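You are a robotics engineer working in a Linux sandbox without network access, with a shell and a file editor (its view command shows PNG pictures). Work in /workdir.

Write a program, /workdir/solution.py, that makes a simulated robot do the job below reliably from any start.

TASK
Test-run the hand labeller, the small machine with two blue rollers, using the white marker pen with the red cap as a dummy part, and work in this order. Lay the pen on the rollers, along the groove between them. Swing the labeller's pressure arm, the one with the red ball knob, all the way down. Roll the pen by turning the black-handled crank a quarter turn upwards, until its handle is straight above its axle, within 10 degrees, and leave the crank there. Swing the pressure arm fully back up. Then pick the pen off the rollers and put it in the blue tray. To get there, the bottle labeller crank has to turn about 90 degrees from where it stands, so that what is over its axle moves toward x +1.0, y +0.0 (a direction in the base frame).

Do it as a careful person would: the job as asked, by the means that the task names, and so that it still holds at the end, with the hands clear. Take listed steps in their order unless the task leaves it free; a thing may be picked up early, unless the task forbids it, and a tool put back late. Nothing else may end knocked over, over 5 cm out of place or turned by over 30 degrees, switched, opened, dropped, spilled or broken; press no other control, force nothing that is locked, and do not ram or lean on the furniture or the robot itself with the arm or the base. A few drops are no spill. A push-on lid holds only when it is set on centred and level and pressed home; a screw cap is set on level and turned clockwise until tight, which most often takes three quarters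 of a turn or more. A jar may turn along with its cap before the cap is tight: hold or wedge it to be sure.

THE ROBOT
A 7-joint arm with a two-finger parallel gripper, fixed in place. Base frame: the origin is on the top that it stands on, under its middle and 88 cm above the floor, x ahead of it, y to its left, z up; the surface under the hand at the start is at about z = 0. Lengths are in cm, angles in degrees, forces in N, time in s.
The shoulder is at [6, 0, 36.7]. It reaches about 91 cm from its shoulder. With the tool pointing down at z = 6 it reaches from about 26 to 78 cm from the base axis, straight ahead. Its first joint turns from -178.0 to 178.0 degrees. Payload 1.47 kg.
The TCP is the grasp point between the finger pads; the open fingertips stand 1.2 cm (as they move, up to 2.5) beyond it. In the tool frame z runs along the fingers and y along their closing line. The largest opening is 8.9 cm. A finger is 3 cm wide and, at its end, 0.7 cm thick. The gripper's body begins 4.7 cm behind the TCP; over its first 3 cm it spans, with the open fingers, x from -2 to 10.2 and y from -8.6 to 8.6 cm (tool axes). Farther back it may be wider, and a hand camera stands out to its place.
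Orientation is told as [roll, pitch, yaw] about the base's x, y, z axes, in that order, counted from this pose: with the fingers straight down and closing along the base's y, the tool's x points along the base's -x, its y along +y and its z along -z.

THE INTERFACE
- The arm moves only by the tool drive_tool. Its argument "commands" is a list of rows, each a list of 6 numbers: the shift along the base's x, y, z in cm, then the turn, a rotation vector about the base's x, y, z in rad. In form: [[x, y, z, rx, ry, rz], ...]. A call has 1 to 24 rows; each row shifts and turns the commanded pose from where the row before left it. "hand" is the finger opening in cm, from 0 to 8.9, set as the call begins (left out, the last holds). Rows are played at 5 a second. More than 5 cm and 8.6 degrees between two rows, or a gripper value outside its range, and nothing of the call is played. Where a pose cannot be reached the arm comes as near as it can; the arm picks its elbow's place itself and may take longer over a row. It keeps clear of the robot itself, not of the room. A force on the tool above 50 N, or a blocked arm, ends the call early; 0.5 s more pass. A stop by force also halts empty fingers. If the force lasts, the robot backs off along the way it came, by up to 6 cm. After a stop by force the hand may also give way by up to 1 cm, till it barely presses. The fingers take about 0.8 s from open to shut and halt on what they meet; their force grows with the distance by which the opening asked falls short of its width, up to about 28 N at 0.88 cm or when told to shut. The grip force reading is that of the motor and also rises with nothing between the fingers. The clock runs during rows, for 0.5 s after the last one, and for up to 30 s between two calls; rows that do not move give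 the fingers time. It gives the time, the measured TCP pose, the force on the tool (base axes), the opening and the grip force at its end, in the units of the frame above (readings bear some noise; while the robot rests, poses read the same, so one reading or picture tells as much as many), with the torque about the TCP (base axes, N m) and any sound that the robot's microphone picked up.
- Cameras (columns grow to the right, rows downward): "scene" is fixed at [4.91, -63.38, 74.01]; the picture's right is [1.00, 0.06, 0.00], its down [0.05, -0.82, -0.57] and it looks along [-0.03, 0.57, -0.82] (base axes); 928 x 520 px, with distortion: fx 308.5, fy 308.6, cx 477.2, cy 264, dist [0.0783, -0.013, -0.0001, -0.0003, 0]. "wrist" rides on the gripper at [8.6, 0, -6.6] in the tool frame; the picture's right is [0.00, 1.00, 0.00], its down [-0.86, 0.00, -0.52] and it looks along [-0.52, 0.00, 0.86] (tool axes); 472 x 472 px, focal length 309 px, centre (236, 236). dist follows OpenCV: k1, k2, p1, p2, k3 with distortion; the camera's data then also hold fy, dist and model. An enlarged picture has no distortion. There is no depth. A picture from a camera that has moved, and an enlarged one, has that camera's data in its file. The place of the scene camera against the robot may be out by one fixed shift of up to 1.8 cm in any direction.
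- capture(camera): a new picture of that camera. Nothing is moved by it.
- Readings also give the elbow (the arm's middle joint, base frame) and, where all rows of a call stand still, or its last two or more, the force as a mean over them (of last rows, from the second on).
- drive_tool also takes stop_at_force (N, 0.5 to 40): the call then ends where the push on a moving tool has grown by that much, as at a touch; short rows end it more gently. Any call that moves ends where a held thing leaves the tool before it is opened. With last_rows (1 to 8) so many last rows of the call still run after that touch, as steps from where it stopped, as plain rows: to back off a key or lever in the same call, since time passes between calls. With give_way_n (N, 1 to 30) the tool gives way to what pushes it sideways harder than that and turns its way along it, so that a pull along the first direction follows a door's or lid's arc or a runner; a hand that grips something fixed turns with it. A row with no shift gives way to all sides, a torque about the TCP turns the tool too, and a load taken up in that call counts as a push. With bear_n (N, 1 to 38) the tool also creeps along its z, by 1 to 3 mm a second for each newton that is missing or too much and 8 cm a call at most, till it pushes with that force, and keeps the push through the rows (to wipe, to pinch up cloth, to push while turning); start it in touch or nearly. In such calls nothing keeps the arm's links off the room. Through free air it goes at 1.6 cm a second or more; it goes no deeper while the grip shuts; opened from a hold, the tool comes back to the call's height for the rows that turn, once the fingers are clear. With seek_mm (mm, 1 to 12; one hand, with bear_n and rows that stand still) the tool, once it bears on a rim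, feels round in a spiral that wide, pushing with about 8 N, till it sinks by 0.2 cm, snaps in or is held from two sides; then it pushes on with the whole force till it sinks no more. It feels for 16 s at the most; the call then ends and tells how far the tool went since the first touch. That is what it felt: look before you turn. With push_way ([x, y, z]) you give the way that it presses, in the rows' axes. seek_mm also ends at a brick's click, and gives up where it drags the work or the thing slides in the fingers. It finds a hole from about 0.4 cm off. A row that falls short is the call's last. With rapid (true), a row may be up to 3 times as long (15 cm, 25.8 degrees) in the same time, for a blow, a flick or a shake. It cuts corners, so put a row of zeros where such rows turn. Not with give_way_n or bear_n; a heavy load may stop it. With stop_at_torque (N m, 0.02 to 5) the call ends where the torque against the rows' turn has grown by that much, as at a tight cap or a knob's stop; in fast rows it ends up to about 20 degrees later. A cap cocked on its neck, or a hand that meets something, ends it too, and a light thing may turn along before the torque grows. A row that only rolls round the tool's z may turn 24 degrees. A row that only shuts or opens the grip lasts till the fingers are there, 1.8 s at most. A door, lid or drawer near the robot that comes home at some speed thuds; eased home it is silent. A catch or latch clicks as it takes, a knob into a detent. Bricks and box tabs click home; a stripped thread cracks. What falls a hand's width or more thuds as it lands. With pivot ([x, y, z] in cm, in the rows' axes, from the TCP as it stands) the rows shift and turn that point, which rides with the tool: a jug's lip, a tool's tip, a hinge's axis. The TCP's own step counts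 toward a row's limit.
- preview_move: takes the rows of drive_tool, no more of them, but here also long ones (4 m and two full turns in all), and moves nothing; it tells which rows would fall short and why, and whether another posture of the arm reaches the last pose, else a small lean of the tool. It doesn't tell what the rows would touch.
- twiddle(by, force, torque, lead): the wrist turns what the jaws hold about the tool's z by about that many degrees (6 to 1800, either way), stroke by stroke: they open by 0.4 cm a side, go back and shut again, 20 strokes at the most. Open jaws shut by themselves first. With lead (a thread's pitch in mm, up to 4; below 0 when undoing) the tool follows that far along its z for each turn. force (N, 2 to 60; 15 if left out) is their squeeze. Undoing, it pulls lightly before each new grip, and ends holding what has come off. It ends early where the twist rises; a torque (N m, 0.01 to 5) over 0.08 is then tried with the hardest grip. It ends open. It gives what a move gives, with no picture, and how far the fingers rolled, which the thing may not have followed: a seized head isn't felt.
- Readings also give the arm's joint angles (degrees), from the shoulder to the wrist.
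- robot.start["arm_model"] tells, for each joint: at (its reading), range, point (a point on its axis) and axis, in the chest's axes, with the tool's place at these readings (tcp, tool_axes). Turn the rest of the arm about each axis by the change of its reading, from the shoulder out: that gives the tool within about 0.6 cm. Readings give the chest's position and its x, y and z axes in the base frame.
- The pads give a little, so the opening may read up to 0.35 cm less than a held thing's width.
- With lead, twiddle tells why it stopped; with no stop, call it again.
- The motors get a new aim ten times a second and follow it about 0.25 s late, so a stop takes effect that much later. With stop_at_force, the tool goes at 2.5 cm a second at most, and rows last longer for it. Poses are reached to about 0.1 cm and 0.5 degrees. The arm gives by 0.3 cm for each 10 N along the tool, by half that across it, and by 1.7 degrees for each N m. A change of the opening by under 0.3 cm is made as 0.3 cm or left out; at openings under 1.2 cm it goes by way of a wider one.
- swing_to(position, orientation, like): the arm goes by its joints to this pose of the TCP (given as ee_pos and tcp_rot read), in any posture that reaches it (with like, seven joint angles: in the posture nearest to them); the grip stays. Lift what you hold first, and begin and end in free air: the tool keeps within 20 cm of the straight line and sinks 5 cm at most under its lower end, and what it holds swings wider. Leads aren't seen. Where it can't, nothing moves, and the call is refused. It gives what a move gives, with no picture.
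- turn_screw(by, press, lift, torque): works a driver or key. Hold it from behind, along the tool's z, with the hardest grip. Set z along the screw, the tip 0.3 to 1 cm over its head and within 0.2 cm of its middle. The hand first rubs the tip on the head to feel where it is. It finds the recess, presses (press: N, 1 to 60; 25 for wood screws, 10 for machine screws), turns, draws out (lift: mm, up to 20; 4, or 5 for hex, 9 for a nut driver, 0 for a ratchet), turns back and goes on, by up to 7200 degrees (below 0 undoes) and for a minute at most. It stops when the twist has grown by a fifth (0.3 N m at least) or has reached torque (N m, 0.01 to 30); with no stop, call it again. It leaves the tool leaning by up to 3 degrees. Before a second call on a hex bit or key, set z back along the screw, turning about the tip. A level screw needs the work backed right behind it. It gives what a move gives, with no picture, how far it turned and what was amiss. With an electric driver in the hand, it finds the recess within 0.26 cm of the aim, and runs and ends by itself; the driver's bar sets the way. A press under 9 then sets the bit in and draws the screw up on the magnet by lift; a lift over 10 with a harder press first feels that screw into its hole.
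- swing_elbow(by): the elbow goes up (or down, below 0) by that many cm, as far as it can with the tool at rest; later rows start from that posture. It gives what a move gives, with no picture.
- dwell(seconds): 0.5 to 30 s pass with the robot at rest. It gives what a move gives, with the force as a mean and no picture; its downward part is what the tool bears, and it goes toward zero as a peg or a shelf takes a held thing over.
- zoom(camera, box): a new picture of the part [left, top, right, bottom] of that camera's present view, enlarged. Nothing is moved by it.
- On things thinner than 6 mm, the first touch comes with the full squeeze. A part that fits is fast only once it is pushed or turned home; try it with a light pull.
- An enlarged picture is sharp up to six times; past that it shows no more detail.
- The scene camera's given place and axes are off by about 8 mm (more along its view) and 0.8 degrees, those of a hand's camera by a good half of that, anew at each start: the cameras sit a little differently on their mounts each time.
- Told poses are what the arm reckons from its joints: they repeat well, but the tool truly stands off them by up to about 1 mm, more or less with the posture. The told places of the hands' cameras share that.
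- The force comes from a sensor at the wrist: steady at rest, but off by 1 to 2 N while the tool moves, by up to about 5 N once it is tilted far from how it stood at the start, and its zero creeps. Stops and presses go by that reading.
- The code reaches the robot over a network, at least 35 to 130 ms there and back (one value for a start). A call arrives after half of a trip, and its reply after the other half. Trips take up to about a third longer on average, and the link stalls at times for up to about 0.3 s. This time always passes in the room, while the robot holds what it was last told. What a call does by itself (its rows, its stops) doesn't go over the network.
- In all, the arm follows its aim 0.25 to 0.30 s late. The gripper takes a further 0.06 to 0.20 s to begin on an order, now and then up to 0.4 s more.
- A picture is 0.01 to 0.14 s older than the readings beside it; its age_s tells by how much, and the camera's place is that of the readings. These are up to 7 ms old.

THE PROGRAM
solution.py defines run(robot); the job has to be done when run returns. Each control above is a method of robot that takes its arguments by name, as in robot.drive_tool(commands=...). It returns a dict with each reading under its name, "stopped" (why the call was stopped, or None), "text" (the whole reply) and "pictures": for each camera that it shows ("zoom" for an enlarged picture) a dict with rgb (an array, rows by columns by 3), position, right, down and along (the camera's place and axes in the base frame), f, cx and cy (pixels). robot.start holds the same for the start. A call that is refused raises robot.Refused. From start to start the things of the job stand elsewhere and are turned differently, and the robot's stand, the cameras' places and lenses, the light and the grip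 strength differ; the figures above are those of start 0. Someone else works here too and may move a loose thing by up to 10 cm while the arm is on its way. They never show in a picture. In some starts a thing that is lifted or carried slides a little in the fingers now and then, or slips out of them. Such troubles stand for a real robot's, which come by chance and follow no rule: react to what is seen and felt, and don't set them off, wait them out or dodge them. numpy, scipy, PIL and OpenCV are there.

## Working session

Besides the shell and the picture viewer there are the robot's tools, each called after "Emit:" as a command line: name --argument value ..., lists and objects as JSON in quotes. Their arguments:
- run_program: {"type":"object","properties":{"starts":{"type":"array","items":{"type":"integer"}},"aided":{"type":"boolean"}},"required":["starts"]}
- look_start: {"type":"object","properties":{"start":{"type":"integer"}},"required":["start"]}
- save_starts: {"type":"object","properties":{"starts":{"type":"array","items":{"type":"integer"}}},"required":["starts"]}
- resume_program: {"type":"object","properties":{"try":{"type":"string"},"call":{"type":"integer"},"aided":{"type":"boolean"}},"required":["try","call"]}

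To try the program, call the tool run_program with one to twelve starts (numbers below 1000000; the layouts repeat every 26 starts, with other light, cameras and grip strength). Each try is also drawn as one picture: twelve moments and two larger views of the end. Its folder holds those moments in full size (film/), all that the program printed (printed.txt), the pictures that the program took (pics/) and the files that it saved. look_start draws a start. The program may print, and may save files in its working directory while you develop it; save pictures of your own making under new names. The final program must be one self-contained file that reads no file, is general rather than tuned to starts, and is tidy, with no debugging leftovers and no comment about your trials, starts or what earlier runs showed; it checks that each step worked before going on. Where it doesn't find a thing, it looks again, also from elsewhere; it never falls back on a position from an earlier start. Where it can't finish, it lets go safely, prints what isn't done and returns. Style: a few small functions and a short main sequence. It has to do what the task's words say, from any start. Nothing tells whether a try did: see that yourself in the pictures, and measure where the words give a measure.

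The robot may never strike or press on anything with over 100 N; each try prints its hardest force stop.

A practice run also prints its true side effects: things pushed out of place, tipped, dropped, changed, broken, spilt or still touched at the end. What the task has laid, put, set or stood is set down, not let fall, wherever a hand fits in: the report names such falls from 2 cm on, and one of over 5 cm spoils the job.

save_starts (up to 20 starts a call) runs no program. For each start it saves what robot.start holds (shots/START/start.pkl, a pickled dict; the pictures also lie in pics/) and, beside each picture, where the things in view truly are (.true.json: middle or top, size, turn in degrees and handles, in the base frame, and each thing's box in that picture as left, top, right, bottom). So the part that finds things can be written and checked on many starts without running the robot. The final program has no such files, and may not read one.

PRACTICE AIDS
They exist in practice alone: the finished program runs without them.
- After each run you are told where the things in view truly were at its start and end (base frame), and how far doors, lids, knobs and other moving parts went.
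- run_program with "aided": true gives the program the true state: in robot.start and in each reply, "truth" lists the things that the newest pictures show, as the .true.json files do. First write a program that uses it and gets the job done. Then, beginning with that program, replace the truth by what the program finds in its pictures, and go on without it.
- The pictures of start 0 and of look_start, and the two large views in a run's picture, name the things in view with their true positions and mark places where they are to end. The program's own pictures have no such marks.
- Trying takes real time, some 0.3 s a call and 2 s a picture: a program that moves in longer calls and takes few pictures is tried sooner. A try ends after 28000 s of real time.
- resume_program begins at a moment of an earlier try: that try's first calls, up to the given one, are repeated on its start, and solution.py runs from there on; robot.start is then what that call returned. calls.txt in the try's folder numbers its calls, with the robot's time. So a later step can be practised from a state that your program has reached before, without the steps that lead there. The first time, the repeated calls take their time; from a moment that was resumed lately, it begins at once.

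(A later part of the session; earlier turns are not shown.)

Emit:
run_program --starts '[1010,1002,996,1012,1007,990,988,989]'

```text
start 1010: the program ran to its end; ended at 216 s after 119 calls; force stops 0; side effects: none; picture: runs/077_start1010/film.png
truly, at the start (base frame, cm): marker pen middle [31.9, -45.4, 0.9], turned -134.0 degrees; bottle labeller rollers top [57.0, -40.0, 6.7], turned -90.0 degrees; bottle labeller pressure arm middle [64.2, -40.0, 20.6], turned to -0.0 degrees (shut 0.0, open 85.0); bottle labeller crank middle [54.0, -43.8, 6.0], turned to 90.0 degrees (shut 0.0, open 360.0); catch tray middle [13.1, -75.5, 2.5], turned 63.0 degrees; vial crimper lever middle [52.8, -17.4, 30.0], turned to -0.0 degrees (shut 0.0, open 70.0); vial crimper ram middle [54.5, -11.0, 16.6], slid to -0.0 (shut 0.0, open 4.5); serum vial middle [49.0, 9.5, 3.2], turned 24.0 degrees; uncrimped vial middle [27.3, -4.8, 3.2], turned -159.0 degrees; uncrimped vial middle [27.3, 0.9, 3.2], turned 132.0 degrees; tray middle [45.0, 6.5, 1.3], turned -90.0 degrees; uncrimped vial middle [27.0, 6.7, 3.2], turned 142.0 degrees; desiccant canister middle [35.8, -16.5, 1.0], turned -107.0 degrees; bottle cap middle [20.0, -21.0, 9.3], turned 155.0 degrees; uncrimped vial middle [20.7, -4.6, 3.2], turned -166.0 degrees; uncrimped vial middle [20.7, 1.0, 3.2], turned 39.0 degrees
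truly, at the end (base frame, cm): marker pen middle [13.5, -74.5, 1.4], turned 44.0 degrees; bottle labeller rollers top [57.0, -40.0, 6.7], turned -90.0 degrees; bottle labeller pressure arm middle [64.2, -40.0, 20.6], turned to 0.0 degrees (shut 0.0, open 85.0); bottle labeller crank middle [54.9, -43.8, 6.9], turned to 181.5 degrees (shut 0.0, open 360.0); catch tray middle [13.1, -75.5, 2.5], turned 63.0 degrees; record pad middle [22.5, -99.0, 0.5], turned -87.0 degrees; sample tablet middle [35.8, -93.0, 0.8], turned -90.0 degrees; sample tablet middle [38.0, -93.0, 0.8], turned -90.0 degrees; sample dish middle [38.0, -93.0, 0.7], turned -90.0 degrees; sample tablet middle [40.2, -93.0, 0.8], turned -90.0 degrees; pill bottle middle [20.0, -39.0, 4.9], turned -40.0 degrees; rubber stamp middle [27.0, -112.0, 3.9], turned -90.0 degrees
truly, parts that move: bottle labeller pressure arm turns from 0 (shut) to 85 (open) degrees: -0 at the start, -0 to 85 on the way, 0 at the end; bottle labeller crank turns from 0 (shut) to 360 (open) degrees: 90 at the start, 90 to 181.5 on the way, 181.5 at the end; vial crimper lever turns from 0 (shut) to 70 (open) degrees: -0 at the start, -0 to -0 on the way, -0 at the end; vial crimper ram slides from 0 (shut) to 45 (open) mm: -0 at the start, -0 to -0 on the way, -0 at the end; bottle labeller idle roller turns from 0 (shut) to 360 (open) degrees: 0 at the start, -291.6 to 0 on the way, -205.8 at the end; syrup filler stroke dial turns from 0 (shut) to 180 (open) degrees: 90 at the start, 90 to 90 on the way, 90 at the end; syrup filler lever turns from 0 (shut) to 60 (open) degrees: -0 at the start, -0 to -0 on the way, -0 at the end
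stroke
closed 1.64 [ 0.2 -0.6  1.6]

start 1002: the program ran to its end; ended at 261 s after 147 calls; force stops 0; side effects: none; picture: runs/077_start1002/film.png
truly, at the start (base frame, cm): marker pen middle [36.1, -41.7, 0.9], turned -32.0 degrees; bottle labeller rollers top [57.0, -40.0, 6.7], turned -90.0 degrees; bottle labeller pressure arm middle [64.2, -40.0, 20.6], turned to -0.0 degrees (shut 0.0, open 85.0); bottle labeller crank middle [54.0, -43.8, 6.0], turned to 90.0 degrees (shut 0.0, open 360.0); catch tray middle [26.4, -72.4, 2.5], turned -107.0 degrees; vial crimper lever middle [52.8, -17.4, 30.0], turned to -0.0 degrees (shut 0.0, open 70.0); vial crimper ram middle [54.5, -11.0, 16.6], slid to -0.0 (shut 0.0, open 4.5); uncrimped vial middle [27.3, 0.9, 3.2], turned 132.0 degrees; uncrimped vial middle [27.3, -4.8, 3.2], turned -159.0 degrees; serum vial middle [49.0, 9.5, 3.2], turned 24.0 degrees; uncrimped vial middle [26.9, 6.7, 3.2], turned 142.0 degrees; tray middle [45.0, 6.5, 1.3], turned -90.0 degrees; uncrimped vial middle [20.7, 1.0, 3.2], turned 39.0 degrees; uncrimped vial middle [20.7, -4.6, 3.2], turned -166.0 degrees; uncrimped vial middle [20.8, 6.8, 3.2], turned 107.0 degrees; bottle cap middle [20.0, -21.0, 9.3], turned 155.0 degrees
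truly, at the end (base frame, cm): marker pen middle [25.2, -70.9, 1.3], turned 56.0 degrees; bottle labeller rollers top [57.0, -40.0, 6.7], turned -90.0 degrees; bottle labeller pressure arm middle [64.2, -40.0, 20.6], turned to 0.0 degrees (shut 0.0, open 85.0); bottle labeller crank middle [54.9, -43.8, 6.9], turned to 181.7 degrees (shut 0.0, open 360.0); catch tray middle [26.4, -72.4, 2.5], turned -107.0 degrees; sample dish middle [38.0, -93.0, 0.7], turned -90.0 degrees; pill bottle middle [20.0, -39.0, 4.9], turned -40.0 degrees; bottle cap middle [28.0, -30.0, 9.3], turned -61.0 degrees; pill bottle middle [28.0, -30.0, 4.9], turned -61.0 degrees
truly, parts that move: bottle labeller pressure arm turns from 0 (shut) to 85 (open) degrees: -0 at the start, -0 to 85 on the way, 0 at the end; bottle labeller crank turns from 0 (shut) to 360 (open) degrees: 90 at the start, 90 to 181.7 on the way, 181.7 at the end; vial crimper lever turns from 0 (shut) to 70 (open) degrees: -0 at the start, -0 to -0 on the way, -0 at the end; vial crimper ram slides from 0 (shut) to 45 (open) mm: -0 at the start, -0 to -0 on the way, -0 at the end; bottle labeller idle roller turns from 0 (shut) to 360 (open) degrees: 0 at the start, -243.4 to 1 on the way, -141.6 at the end; syrup filler stroke dial turns from 0 (shut) to 180 (open) degrees: 90 at the start, 90 to 90 on the way, 90 at the end; syrup filler lever turns from 0 (shut) to 60 (open) degrees: -0 at the start, -0 to -0 on the way, -0 at the end
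   stop: stopped in row 8: the held thing left the too [ 42.8  -45.78  13.64] [-0.2 -0.2  0.1]
   stop: stopped in row 5: the held thing left the too [ 42.64 -44.36  10.06] [ 0.1 -0.1  0. ]
stroke
closed 1.68 [0.5 0.2 1.1]

start 996: the program ran to its end; ended at 212 s after 119 calls; force stops 0; side effects: none; picture: runs/077_start996/film.png
truly, at the start (base frame, cm): marker pen middle [62.4, 14.0, 0.9], turned -48.0 degrees; bottle labeller rollers top [82.7, 2.1, 6.7], turned -135.0 degrees; bottle labeller pressure arm middle [87.8, -3.0, 20.6], turned to -0.0 degrees (shut 0.0, open 85.0); bottle labeller crank middle [77.9, 1.6, 6.0], turned to 90.0 degrees (shut 0.0, open 360.0); catch tray middle [32.0, 16.1, 2.5], turned -68.0 degrees; thickness gauge plunger middle [40.5, -39.1, 24.4], slid to 4.99 (shut 0.0, open 5.0); syrup filler lever middle [60.1, -35.9, 26.6], turned to -0.0 degrees (shut 0.0, open 60.0); thickness gauge data key middle [39.1, -37.6, 15.3], slid to -0.0 (shut 0.0, open 0.3); sample tablet middle [33.4, -23.5, 0.8], turned -135.0 degrees; sample tablet middle [31.8, -21.9, 0.8], turned -135.0 degrees; sample dish middle [31.8, -21.9, 0.7], turned -135.0 degrees; sample tablet middle [30.3, -20.4, 0.8], turned -135.0 degrees; syrup filler stroke dial middle [73.2, -26.5, 9.0], turned to 90.0 degrees (shut 0.0, open 180.0); blister card middle [21.2, -33.9, 0.3], turned -134.0 degrees
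truly, at the end (base frame, cm): marker pen middle [32.0, 15.9, 1.2], turned 102.0 degrees; bottle labeller rollers top [82.7, 2.1, 6.7], turned -135.0 degrees; bottle labeller pressure arm middle [87.8, -3.0, 20.6], turned to -0.0 degrees (shut 0.0, open 85.0); bottle labeller crank middle [78.6, 0.9, 6.9], turned to 182.6 degrees (shut 0.0, open 360.0); catch tray middle [32.0, 16.1, 2.5], turned -68.0 degrees; pill bottle middle [57.3, 29.0, 4.9], turned -85.0 degrees; record pad middle [16.6, -15.2, 0.5], turned -132.0 degrees; sample tablet middle [30.3, -20.4, 0.8], turned -135.0 degrees; bottle cap middle [69.3, 29.7, 9.3], turned -106.0 degrees; sample tablet middle [31.8, -21.9, 0.8], turned -135.0 degrees; sample dish middle [31.8, -21.9, 0.7], turned -135.0 degrees; pill bottle middle [69.3, 29.7, 4.9], turned -106.0 degrees; sample tablet middle [33.4, -23.5, 0.8], turned -135.0 degrees
truly, parts that move: bottle labeller pressure arm turns from 0 (shut) to 85 (open) degrees: -0 at the start, -0 to 85 on the way, -0 at the end; bottle labeller crank turns from 0 (shut) to 360 (open) degrees: 90 at the start, 90 to 182.6 on the way, 182.6 at the end; thickness gauge plunger slides from 0 (shut) to 50 (open) mm: 49.9 at the start, 49.9 to 49.9 on the way, 49.9 at the end; syrup filler lever turns from 0 (shut) to 60 (open) degrees: -0 at the start, -0 to -0 on the way, -0 at the end; thickness gauge data key slides from 0 (shut) to 3 (open) mm: -0 at the start, -0 to -0 on the way, -0 at the end; syrup filler stroke dial turns from 0 (shut) to 180 (open) degrees: 90 at the start, 90 to 90 on the way, 90 at the end; vial crimper lever turns from 0 (shut) to 70 (open) degrees: -0 at the start, -0 to -0 on the way, -0 at the end; bottle labeller idle roller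 turns from 0 (shut) to 360 (open) degrees: 0 at the start, -208.7 to 2.9 on the way, -131.5 at the end
stroke
stroke
closed 1.67 [0.5 0.5 2.1]

start 1012: the program ran to its end; ended at 229 s after 126 calls; force stops 0; side effects: none; picture: runs/077_start1012/film.png
truly, at the start (base frame, cm): marker pen middle [40.1, 56.5, 0.9], turned -172.0 degrees; bottle labeller rollers top [57.0, 60.0, 6.7], turned -90.0 degrees; bottle labeller pressure arm middle [64.2, 60.0, 20.6], turned to -0.0 degrees (shut 0.0, open 85.0); bottle labeller crank middle [54.0, 56.2, 6.0], turned to 90.0 degrees (shut 0.0, open 360.0); catch tray middle [4.7, 34.7, 2.5], turned 48.0 degrees
truly, at the end (base frame, cm): marker pen middle [4.2, 34.6, 1.2], turned 53.0 degrees; bottle labeller rollers top [57.0, 60.0, 6.7], turned -90.0 degrees; bottle labeller pressure arm middle [64.2, 60.0, 20.6], turned to 0.0 degrees (shut 0.0, open 85.0); bottle labeller crank middle [54.9, 56.2, 6.9], turned to 180.6 degrees (shut 0.0, open 360.0); catch tray middle [4.7, 34.7, 2.5], turned 47.0 degrees; pill bottle middle [20.0, 61.0, 4.9], turned -40.0 degrees; record pad middle [22.5, 1.0, 0.5], turned -87.0 degrees
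truly, parts that move: bottle labeller pressure arm turns from 0 (shut) to 85 (open) degrees: -0 at the start, -0 to 85 on the way, 0 at the end; bottle labeller crank turns from 0 (shut) to 360 (open) degrees: 90 at the start, 90 to 180.6 on the way, 180.6 at the end; thickness gauge plunger slides from 0 (shut) to 50 (open) mm: 49.9 at the start, 49.9 to 49.9 on the way, 49.9 at the end; syrup filler lever turns from 0 (shut) to 60 (open) degrees: -0 at the start, -0 to -0 on the way, -0 at the end; bottle labeller idle roller turns from 0 (shut) to 360 (open) degrees: 0 at the start, -174.6 to 0.5 on the way, -93.9 at the end; syrup filler stroke dial turns from 0 (shut) to 180 (open) degrees: 90 at the start, 90 to 90 on the way, 90 at the end; thickness gauge data key slides from 0 (shut) to 3 (open) mm: -0 at the start, -0 to -0 on the way, -0 at the end
stroke
stroke
closed 1.67 [-0.6  0.2  1.2]

start 1007: the program ran to its end; ended at 191 s after 113 calls; force stops 0; side effects: none; picture: runs/077_start1007/film.png
truly, at the start (base frame, cm): marker pen middle [55.8, -4.2, 0.9], turned 111.0 degrees; bottle labeller rollers top [68.6, 12.0, 6.7], turned -45.0 degrees; bottle labeller pressure arm middle [73.7, 17.1, 20.6], turned to -0.0 degrees (shut 0.0, open 85.0); bottle labeller crank middle [69.1, 7.2, 6.0], turned to 90.0 degrees (shut 0.0, open 360.0); catch tray middle [45.5, -48.4, 2.5], turned -104.0 degrees; pill bottle middle [41.7, -13.4, 4.9], turned 5.0 degrees
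truly, at the end (base frame, cm): marker pen middle [45.7, -48.2, 1.2], turned 79.0 degrees; bottle labeller pressure arm middle [73.7, 17.1, 20.6], turned to 0.0 degrees (shut 0.0, open 85.0); catch tray middle [45.5, -48.5, 2.5], turned -104.0 degrees; pill bottle middle [41.7, -13.4, 4.9], turned 5.0 degrees
truly, parts that move: bottle labeller pressure arm turns from 0 (shut) to 85 (open) degrees: -0 at the start, -0 to 85 on the way, 0 at the end; bottle labeller crank turns from 0 (shut) to 360 (open) degrees: 90 at the start, 90 to 180.9 on the way, 180.9 at the end; bottle labeller idle roller turns from 0 (shut) to 360 (open) degrees: 0 at the start, -235.5 to 0 on the way, -138 at the end; syrup filler stroke dial turns from 0 (shut) to 180 (open) degrees: 90 at the start, 90 to 90 on the way, 90 at the end; vial crimper ram slides from 0 (shut) to 45 (open) mm: -0 at the start, -0 to -0 on the way, -0 at the end; vial crimper lever turns from 0 (shut) to 70 (open) degrees: -0 at the start, -0 to -0 on the way, -0 at the end
stroke
closed 1.68 [ 0.6 -0.4  2. ]

start 990: the program ran to its end; ended at 253 s after 139 calls; force stops 0; side effects: none; picture: runs/077_start990/film.png
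truly, at the start (base frame, cm): marker pen middle [46.1, 43.9, 0.9], turned -25.0 degrees; bottle labeller rollers top [40.0, 57.0, 6.7], turned 0.0 degrees; bottle labeller pressure arm middle [40.0, 64.2, 20.6], turned to -0.0 degrees (shut 0.0, open 85.0); bottle labeller crank middle [43.8, 54.0, 6.0], turned to 90.0 degrees (shut 0.0, open 360.0); catch tray middle [85.0, -3.4, 2.5], turned -22.0 degrees; vial crimper lever middle [17.4, 52.8, 30.0], turned to -0.0 degrees (shut 0.0, open 70.0); bottle cap middle [30.0, 28.0, 9.3], turned 29.0 degrees; vial crimper ram middle [11.0, 54.5, 16.6], slid to -0.0 (shut 0.0, open 4.5); pill bottle middle [30.0, 28.0, 4.9], turned 29.0 degrees; bottle labeller idle roller middle [40.0, 59.1, 6.0], turned to 0.0 degrees (shut 0.0, open 360.0); bottle cap middle [21.0, 20.0, 9.3], turned -115.0 degrees
truly, at the end (base frame, cm): marker pen middle [83.5, -3.0, 1.2], turned 119.0 degrees; bottle labeller pressure arm middle [40.0, 64.2, 20.6], turned to 0.0 degrees (shut 0.0, open 85.0); bottle labeller crank middle [43.8, 54.9, 6.9], turned to 181.9 degrees (shut 0.0, open 360.0); catch tray middle [85.0, -3.4, 2.5], turned -22.0 degrees; record pad middle [99.0, 22.5, 0.5], turned 3.0 degrees; sample tablet middle [93.0, 35.8, 0.8], turned 0.0 degrees; rubber stamp middle [112.0, 27.0, 3.9], turned 0.0 degrees
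truly, parts that move: bottle labeller pressure arm turns from 0 (shut) to 85 (open) degrees: -0 at the start, -0 to 85 on the way, 0 at the end; bottle labeller crank turns from 0 (shut) to 360 (open) degrees: 90 at the start, 90 to 181.9 on the way, 181.9 at the end; vial crimper lever turns from 0 (shut) to 70 (open) degrees: -0 at the start, -0 to -0 on the way, -0 at the end; vial crimper ram slides from 0 (shut) to 45 (open) mm: -0 at the start, -0 to -0 on the way, -0 at the end; bottle labeller idle roller turns from 0 (shut) to 360 (open) degrees: 0 at the start, -202.8 to 1.2 on the way, -127.3 at the end; syrup filler stroke dial turns from 0 (shut) to 180 (open) degrees: 90 at the start, 90 to 90 on the way, 90 at the end; syrup filler lever turns from 0 (shut) to 60 (open) degrees: -0 at the start, -0 to -0 on the way, -0 at the end
   stop: stopped in row 6: the held thing left the too [46.74 43.59 12.85] [-0.2  0.  -0.4]
stroke
shallow 1.51
closed 1.69 [-0.7  0.7  1.7]

start 988: the program ran to its end; ended at 214 s after 126 calls; force stops 0; side effects: none; picture: runs/077_start988/film.png
truly, at the start (base frame, cm): marker pen middle [40.2, -47.2, 0.9], turned -12.0 degrees; bottle labeller rollers top [57.0, -40.0, 6.7], turned -90.0 degrees; bottle labeller pressure arm middle [64.2, -40.0, 20.6], turned to -0.0 degrees (shut 0.0, open 85.0); bottle labeller crank middle [54.0, -43.8, 6.0], turned to 90.0 degrees (shut 0.0, open 360.0); catch tray middle [6.2, -68.1, 2.5], turned 158.0 degrees; vial crimper lever middle [52.8, -17.4, 30.0], turned to -0.0 degrees (shut 0.0, open 70.0); bottle cap middle [28.0, -30.0, 9.3], turned -61.0 degrees; bottle cap middle [20.0, -21.0, 9.3], turned 155.0 degrees; pill bottle middle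 [28.0, -30.0, 4.9], turned -61.0 degrees; pill bottle middle [20.0, -39.0, 4.9], turned -40.0 degrees; vial crimper ram middle [54.5, -11.0, 16.6], slid to -0.0 (shut 0.0, open 4.5); pill bottle middle [20.0, -21.0, 4.9], turned 155.0 degrees; desiccant canister middle [36.0, -25.4, 1.0], turned 16.0 degrees; desiccant canister middle [36.1, -20.9, 1.0], turned -162.0 degrees
truly, at the end (base frame, cm): marker pen middle [6.0, -68.3, 1.3], turned -10.0 degrees; bottle labeller rollers top [57.0, -40.0, 6.7], turned -90.0 degrees; bottle labeller pressure arm middle [64.2, -40.0, 20.6], turned to -0.0 degrees (shut 0.0, open 85.0); bottle labeller crank middle [54.9, -43.8, 6.9], turned to 180.0 degrees (shut 0.0, open 360.0); catch tray middle [6.2, -68.1, 2.5], turned 158.0 degrees; pill bottle middle [20.0, -39.0, 4.9], turned -40.0 degrees; record pad middle [22.5, -99.0, 0.5], turned -87.0 degrees; sample tablet middle [35.8, -93.0, 0.8], turned -90.0 degrees; sample tablet middle [38.0, -93.0, 0.8], turned -90.0 degrees; sample dish middle [38.0, -93.0, 0.7], turned -90.0 degrees; bottle cap middle [28.0, -30.0, 9.3], turned -61.0 degrees
truly, parts that move: bottle labeller pressure arm turns from 0 (shut) to 85 (open) degrees: -0 at the start, -0 to 85 on the way, -0 at the end; bottle labeller crank turns from 0 (shut) to 360 (open) degrees: 90 at the start, 90 to 180 on the way, 180 at the end; vial crimper lever turns from 0 (shut) to 70 (open) degrees: -0 at the start, -0 to -0 on the way, -0 at the end; vial crimper ram slides from 0 (shut) to 45 (open) mm: -0 at the start, -0 to -0 on the way, -0 at the end; bottle labeller idle roller turns from 0 (shut) to 360 (open) degrees: 0 at the start, -183.9 to 0 on the way, -72.6 at the end; syrup filler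 stroke dial turns from 0 (shut) to 180 (open) degrees: 90 at the start, 90 to 90 on the way, 90 at the end
   stop: stopped in row 14: the held thing left the to [ 46.54 -41.58  13.5 ] [ 0.1 -0.3 -0.3]
stroke
closed 1.68 [ 0.5 -0.6  0.5]

start 989: the program ran to its end; ended at 213 s after 124 calls; force stops 0; side effects: none; picture: runs/077_start989/film.png
truly, at the start (base frame, cm): marker pen middle [34.3, -43.0, 0.9], turned 123.0 degrees; bottle labeller rollers top [57.0, -40.0, 6.7], turned -90.0 degrees; bottle labeller pressure arm middle [64.2, -40.0, 20.6], turned to -0.0 degrees (shut 0.0, open 85.0); bottle labeller crank middle [54.0, -43.8, 6.0], turned to 90.0 degrees (shut 0.0, open 360.0); catch tray middle [17.9, -77.8, 2.5], turned 162.0 degrees; vial crimper lever middle [52.8, -17.4, 30.0], turned to -0.0 degrees (shut 0.0, open 70.0); vial crimper ram middle [54.5, -11.0, 16.6], slid to -0.0 (shut 0.0, open 4.5); bottle cap middle [28.0, -30.0, 9.3], turned -61.0 degrees; bottle cap middle [20.0, -21.0, 9.3], turned 155.0 degrees
truly, at the end (base frame, cm): marker pen middle [16.1, -77.4, 1.2], turned 28.0 degrees; bottle labeller rollers top [57.0, -40.0, 6.7], turned -90.0 degrees; bottle labeller pressure arm middle [64.2, -40.0, 20.6], turned to -0.0 degrees (shut 0.0, open 85.0); bottle labeller crank middle [54.9, -43.8, 6.9], turned to 178.1 degrees (shut 0.0, open 360.0); catch tray middle [17.9, -77.9, 2.5], turned 162.0 degrees; record pad middle [22.5, -99.0, 0.5], turned -87.0 degrees; sample tablet middle [35.8, -93.0, 0.8], turned -90.0 degrees; sample tablet middle [38.0, -93.0, 0.8], turned -90.0 degrees; sample dish middle [38.0, -93.0, 0.7], turned -90.0 degrees; sample tablet middle [40.2,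 -93.0, 0.8], turned -90.0 degrees; pill bottle middle [20.0, -39.0, 4.9], turned -40.0 degrees; rubber stamp middle [27.0, -112.0, 3.9], turned -90.0 degrees; blister card middle [39.0, -109.0, 0.3], turned -89.0 degrees; thickness gauge data key middle [54.2, -99.0, 15.3], slid to -0.0 (shut 0.0, open 0.3)
truly, parts that move: bottle labeller pressure arm turns from 0 (shut) to 85 (open) degrees: -0 at the start, -0 to 85 on the way, -0 at the end; bottle labeller crank turns from 0 (shut) to 360 (open) degrees: 90 at the start, 90 to 178.1 on the way, 178.1 at the end; vial crimper lever turns from 0 (shut) to 70 (open) degrees: -0 at the start, -0 to -0 on the way, -0 at the end; vial crimper ram slides from 0 (shut) to 45 (open) mm: -0 at the start, -0 to -0 on the way, -0 at the end; bottle labeller idle roller turns from 0 (shut) to 360 (open) degrees: 0 at the start, -205 to 1.5 on the way, -121.1 at the end; syrup filler stroke dial turns from 0 (shut) to 180 (open) degrees: 90 at the start, 90 to 90 on the way, 90 at the end; syrup filler lever turns from 0 (shut) to 60 (open) degrees: -0 at the start, -0 to -0 on the way, -0 at the end; thickness gauge data key slides from 0 (shut) to 3 (open) mm: -0 at the start, -0 to -0 on the way, -0 at the end
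stroke
stroke
stroke
closed 1.68 [1.  0.  2.3]
```

```bash
cd /workdir && for s in 1010 1002 996 1012 1007 990 988 989; do echo == $s; grep -E "^view|unwind|^elbow \[|tray plan|^lever|^swing from" runs/077_start$s/log.txt | cut -c1-100 | awk '/^swing from/{n++; if(n>2) next} /^lever/{printf "%s; ",$2; next} {print}'; done; grep -m1 -A3 "^swing from" runs/077_start1010/log.txt
```

```text
== 1010
swing from [126.0, -53.4, -104.7, 27.0, -59.7, 116.1, -170.0] [ 54.9  -38.06  46.92]
view [-49.5, 17.5, 3.3, 109.0, 14.3, 44.3, 124.0] [15.2, -10.33, 63.09]
view [-52.8, 16.3, 13.3, 112.6, -5.6, 32.6, 55.1] [14.91, -9.7, 63.4]
view [-110.1, 24.8, 62.0, 125.9, 31.5, 20.1, -82.9] [5.41, -15.19, 62.31]
elbow [-110.1, 24.8, 62.0] [-88.1, 16.2, 38.4]
swing from [-29.3, 23.9, -8.7, 64.8, -3.6, 82.6, 53.3] [ 54.74 -38.22  47.03]
-0.5; 85.5; 85.5; 0.0; tray plan 0 -70 8 1.5 0
tray plan 0 -50 8 1.5 0
== 1002
swing from [128.0, -55.5, -95.8, 24.8, -69.0, 118.5, -166.2] [ 55.62 -37.21  47.07]
view [-50.7, 22.8, 5.9, 101.2, 12.4, 46.9, 122.7] [16.7, -12.21, 61.7]
view [-55.0, 16.9, 13.9, 111.5, -3.5, 33.1, 48.3] [14.71, -10.29, 63.27]
view [-108.7, 26.8, 59.6, 122.7, 28.5, 24.0, -84.8] [5.3, -16.19, 61.7]
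elbow [-108.7, 26.8, 59.6] [-87.6, 18.4, 36.7]
swing from [-53.0, 24.2, 26.7, 66.8, -21.2, 82.5, 62.2] [ 54.76 -38.33  47.02]
0.0; 85.5; 85.5; 0.5; tray plan 0 -60 8 1.5 0
tray plan 0 -50 4 1.5 1.5
== 996
swing from [-8.8, 44.7, 31.7, 30.5, -23.2, 108.0, 157.6] [67.99  0.97 47.02]
view [15.9, 49.5, -12.2, 60.4, -3.6, 58.8, -125.3] [30.9, 5.91, 51.79]
view [21.3, 42.6, -24.5, 74.5, 17.6, 47.6, -52.0] [28.61, 6.4, 54.99]
view [60.6, 58.0, -62.5, 89.6, 20.8, 36.0, 52.8] [22.9, 20.5, 50.21]
elbow [60.6, 58.0, -62.5] [31.8, 38.5, -21.2]
swing from [-37.4, 21.0, 44.7, 78.3, -4.2, 69.6, -41.8] [67.98  1.56 47.03]
-0.5; 85.0; 85.0; -0.5; tray plan 0 70 0 0 0
tray plan 0 70 0 0 0
== 1012
swing from [50.7, 41.5, -2.5, 33.4, 1.7, 105.1, -107.5] [46.06 47.38 46.9 ]
view [64.6, 54.0, -12.4, 53.8, -4.1, 59.2, -119.1] [18.47, 23.69, 49.79]
view [67.9, 48.0, -23.1, 64.9, 15.6, 51.3, -44.7] [17.29, 22.4, 52.7]
view [101.8, 62.0, -60.0, 76.7, 18.8, 44.2, 58.6] [4.91, 27.49, 48.1]
elbow [101.8, 62.0, -60.0] [77.5, 45.7, -19.1]
swing from [23.2, 14.5, 26.4, 84.2, 6.2, 63.4, -42.3] [46.15 47.32 46.94]
-0.5; 85.5; 85.5; 0.0; tray plan 0 -40 0 0 0
tray plan 0 -40 0 0 0
== 1007
swing from [4.1, 44.2, 27.6, 30.8, -19.7, 107.5, 139.3] [66.47 13.77 46.95]
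view [11.7, 15.3, -6.4, 112.6, 16.6, 41.3, 130.3] [18.6, 2.0, 63.61]
view [7.9, 13.5, 1.0, 115.8, -2.7, 31.9, 58.3] [17.79, 1.69, 64.0]
view [-28.8, 10.7, 29.2, 128.0, 61.9, 25.5, -98.7] [15.92, -2.5, 64.6]
swing from [-6.6, 28.0, 31.7, 61.5, -22.1, 87.4, 66.0] [66.83 11.68 46.91]
0.0; 85.5; 86.0; 0.0; tray plan 0 -50 0 0 0
tray plan 0 -50 0 0 0
== 990
swing from [56.4, 42.8, 10.1, 31.2, -7.0, 106.4, -121.3] [37.21 53.53 47.02]
view [59.6, 20.0, -6.7, 106.1, 15.8, 42.8, 134.8] [14.11, 12.62, 62.4]
view [55.6, 17.3, 2.3, 110.4, -6.8, 33.7, 66.8] [13.6, 11.41, 63.11]
view [4.8, 17.1, 48.8, 127.2, 51.0, 14.2, -86.4] [17.5, 4.89, 63.68]
swing from [64.4, 25.4, -3.7, 62.1, -5.7, 84.9, 61.3] [37.79 53.23 46.89]
-1.0; 85.5; 85.5; -1.0; tray plan 0 -60 20 1.5 0
tray plan 0 -60 20 1.5 0
== 988
swing from [-40.7, 42.3, 8.9, 31.9, -6.5, 105.9, 128.6] [ 55.05 -37.99  47.03]
view [-49.8, 18.1, 4.1, 108.4, 13.8, 44.0, 124.9] [15.41, -10.48, 62.91]
view [-53.7, 16.7, 14.4, 112.1, -6.3, 32.8, 55.4] [14.91, -9.89, 63.3]
view [-111.6, 26.6, 63.6, 126.1, 27.8, 19.1, -80.4] [4.81, -15.89, 61.89]
elbow [-111.6, 26.6, 63.6] [-95.5, 18.5, 46.5]
swing from [-46.7, 25.3, 16.6, 63.0, -13.9, 84.8, 58.4] [ 54.74 -38.33  46.98]
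-0.5; 85.0; 85.0; -0.5; tray plan 0 -100 0 0 0
tray plan 0 -100 0 0 0
== 989
swing from [-38.4, 42.0, 4.7, 32.5, -3.3, 105.7, 147.4] [ 55.59 -37.16  46.98]
view [-47.0, 18.3, 2.1, 107.9, 14.2, 44.0, 125.2] [15.82, -10.19, 62.9]
view [-51.7, 17.0, 11.9, 111.4, -5.5, 33.4, 55.0] [15.2, -9.9, 63.22]
view [-108.0, 23.2, 59.9, 125.8, 35.3, 20.7, -85.7] [5.99, -14.69, 62.59]
elbow [-108.0, 23.2, 59.9] [-101.5, 20.0, 52.9]
swing from [-50.3, 26.0, 22.2, 62.7, -16.4, 85.3, 59.8] [ 54.83 -38.22  47.05]
-0.5; 85.0; 85.0; -0.5; tray plan 0 -70 20 1.5 0
tray plan 0 -70 20 1.5 0
swing from [126.0, -53.4, -104.7, 27.0, -59.7, 116.1, -170.0] [ 54.9  -38.06  46.92]
  swing 8.8 [109.8, -53.5, -91.3, 47.0, -59.3, 108.5, -53.9] None
  swing 12.6 [-22.9, 27.6, -27.7, 61.2, 19.6, 87.2, 24.5] None
  swing 15.7 [-46.3, 20.6, 6.5, 70.6, 7.5, 77.3, 138.7] None
```

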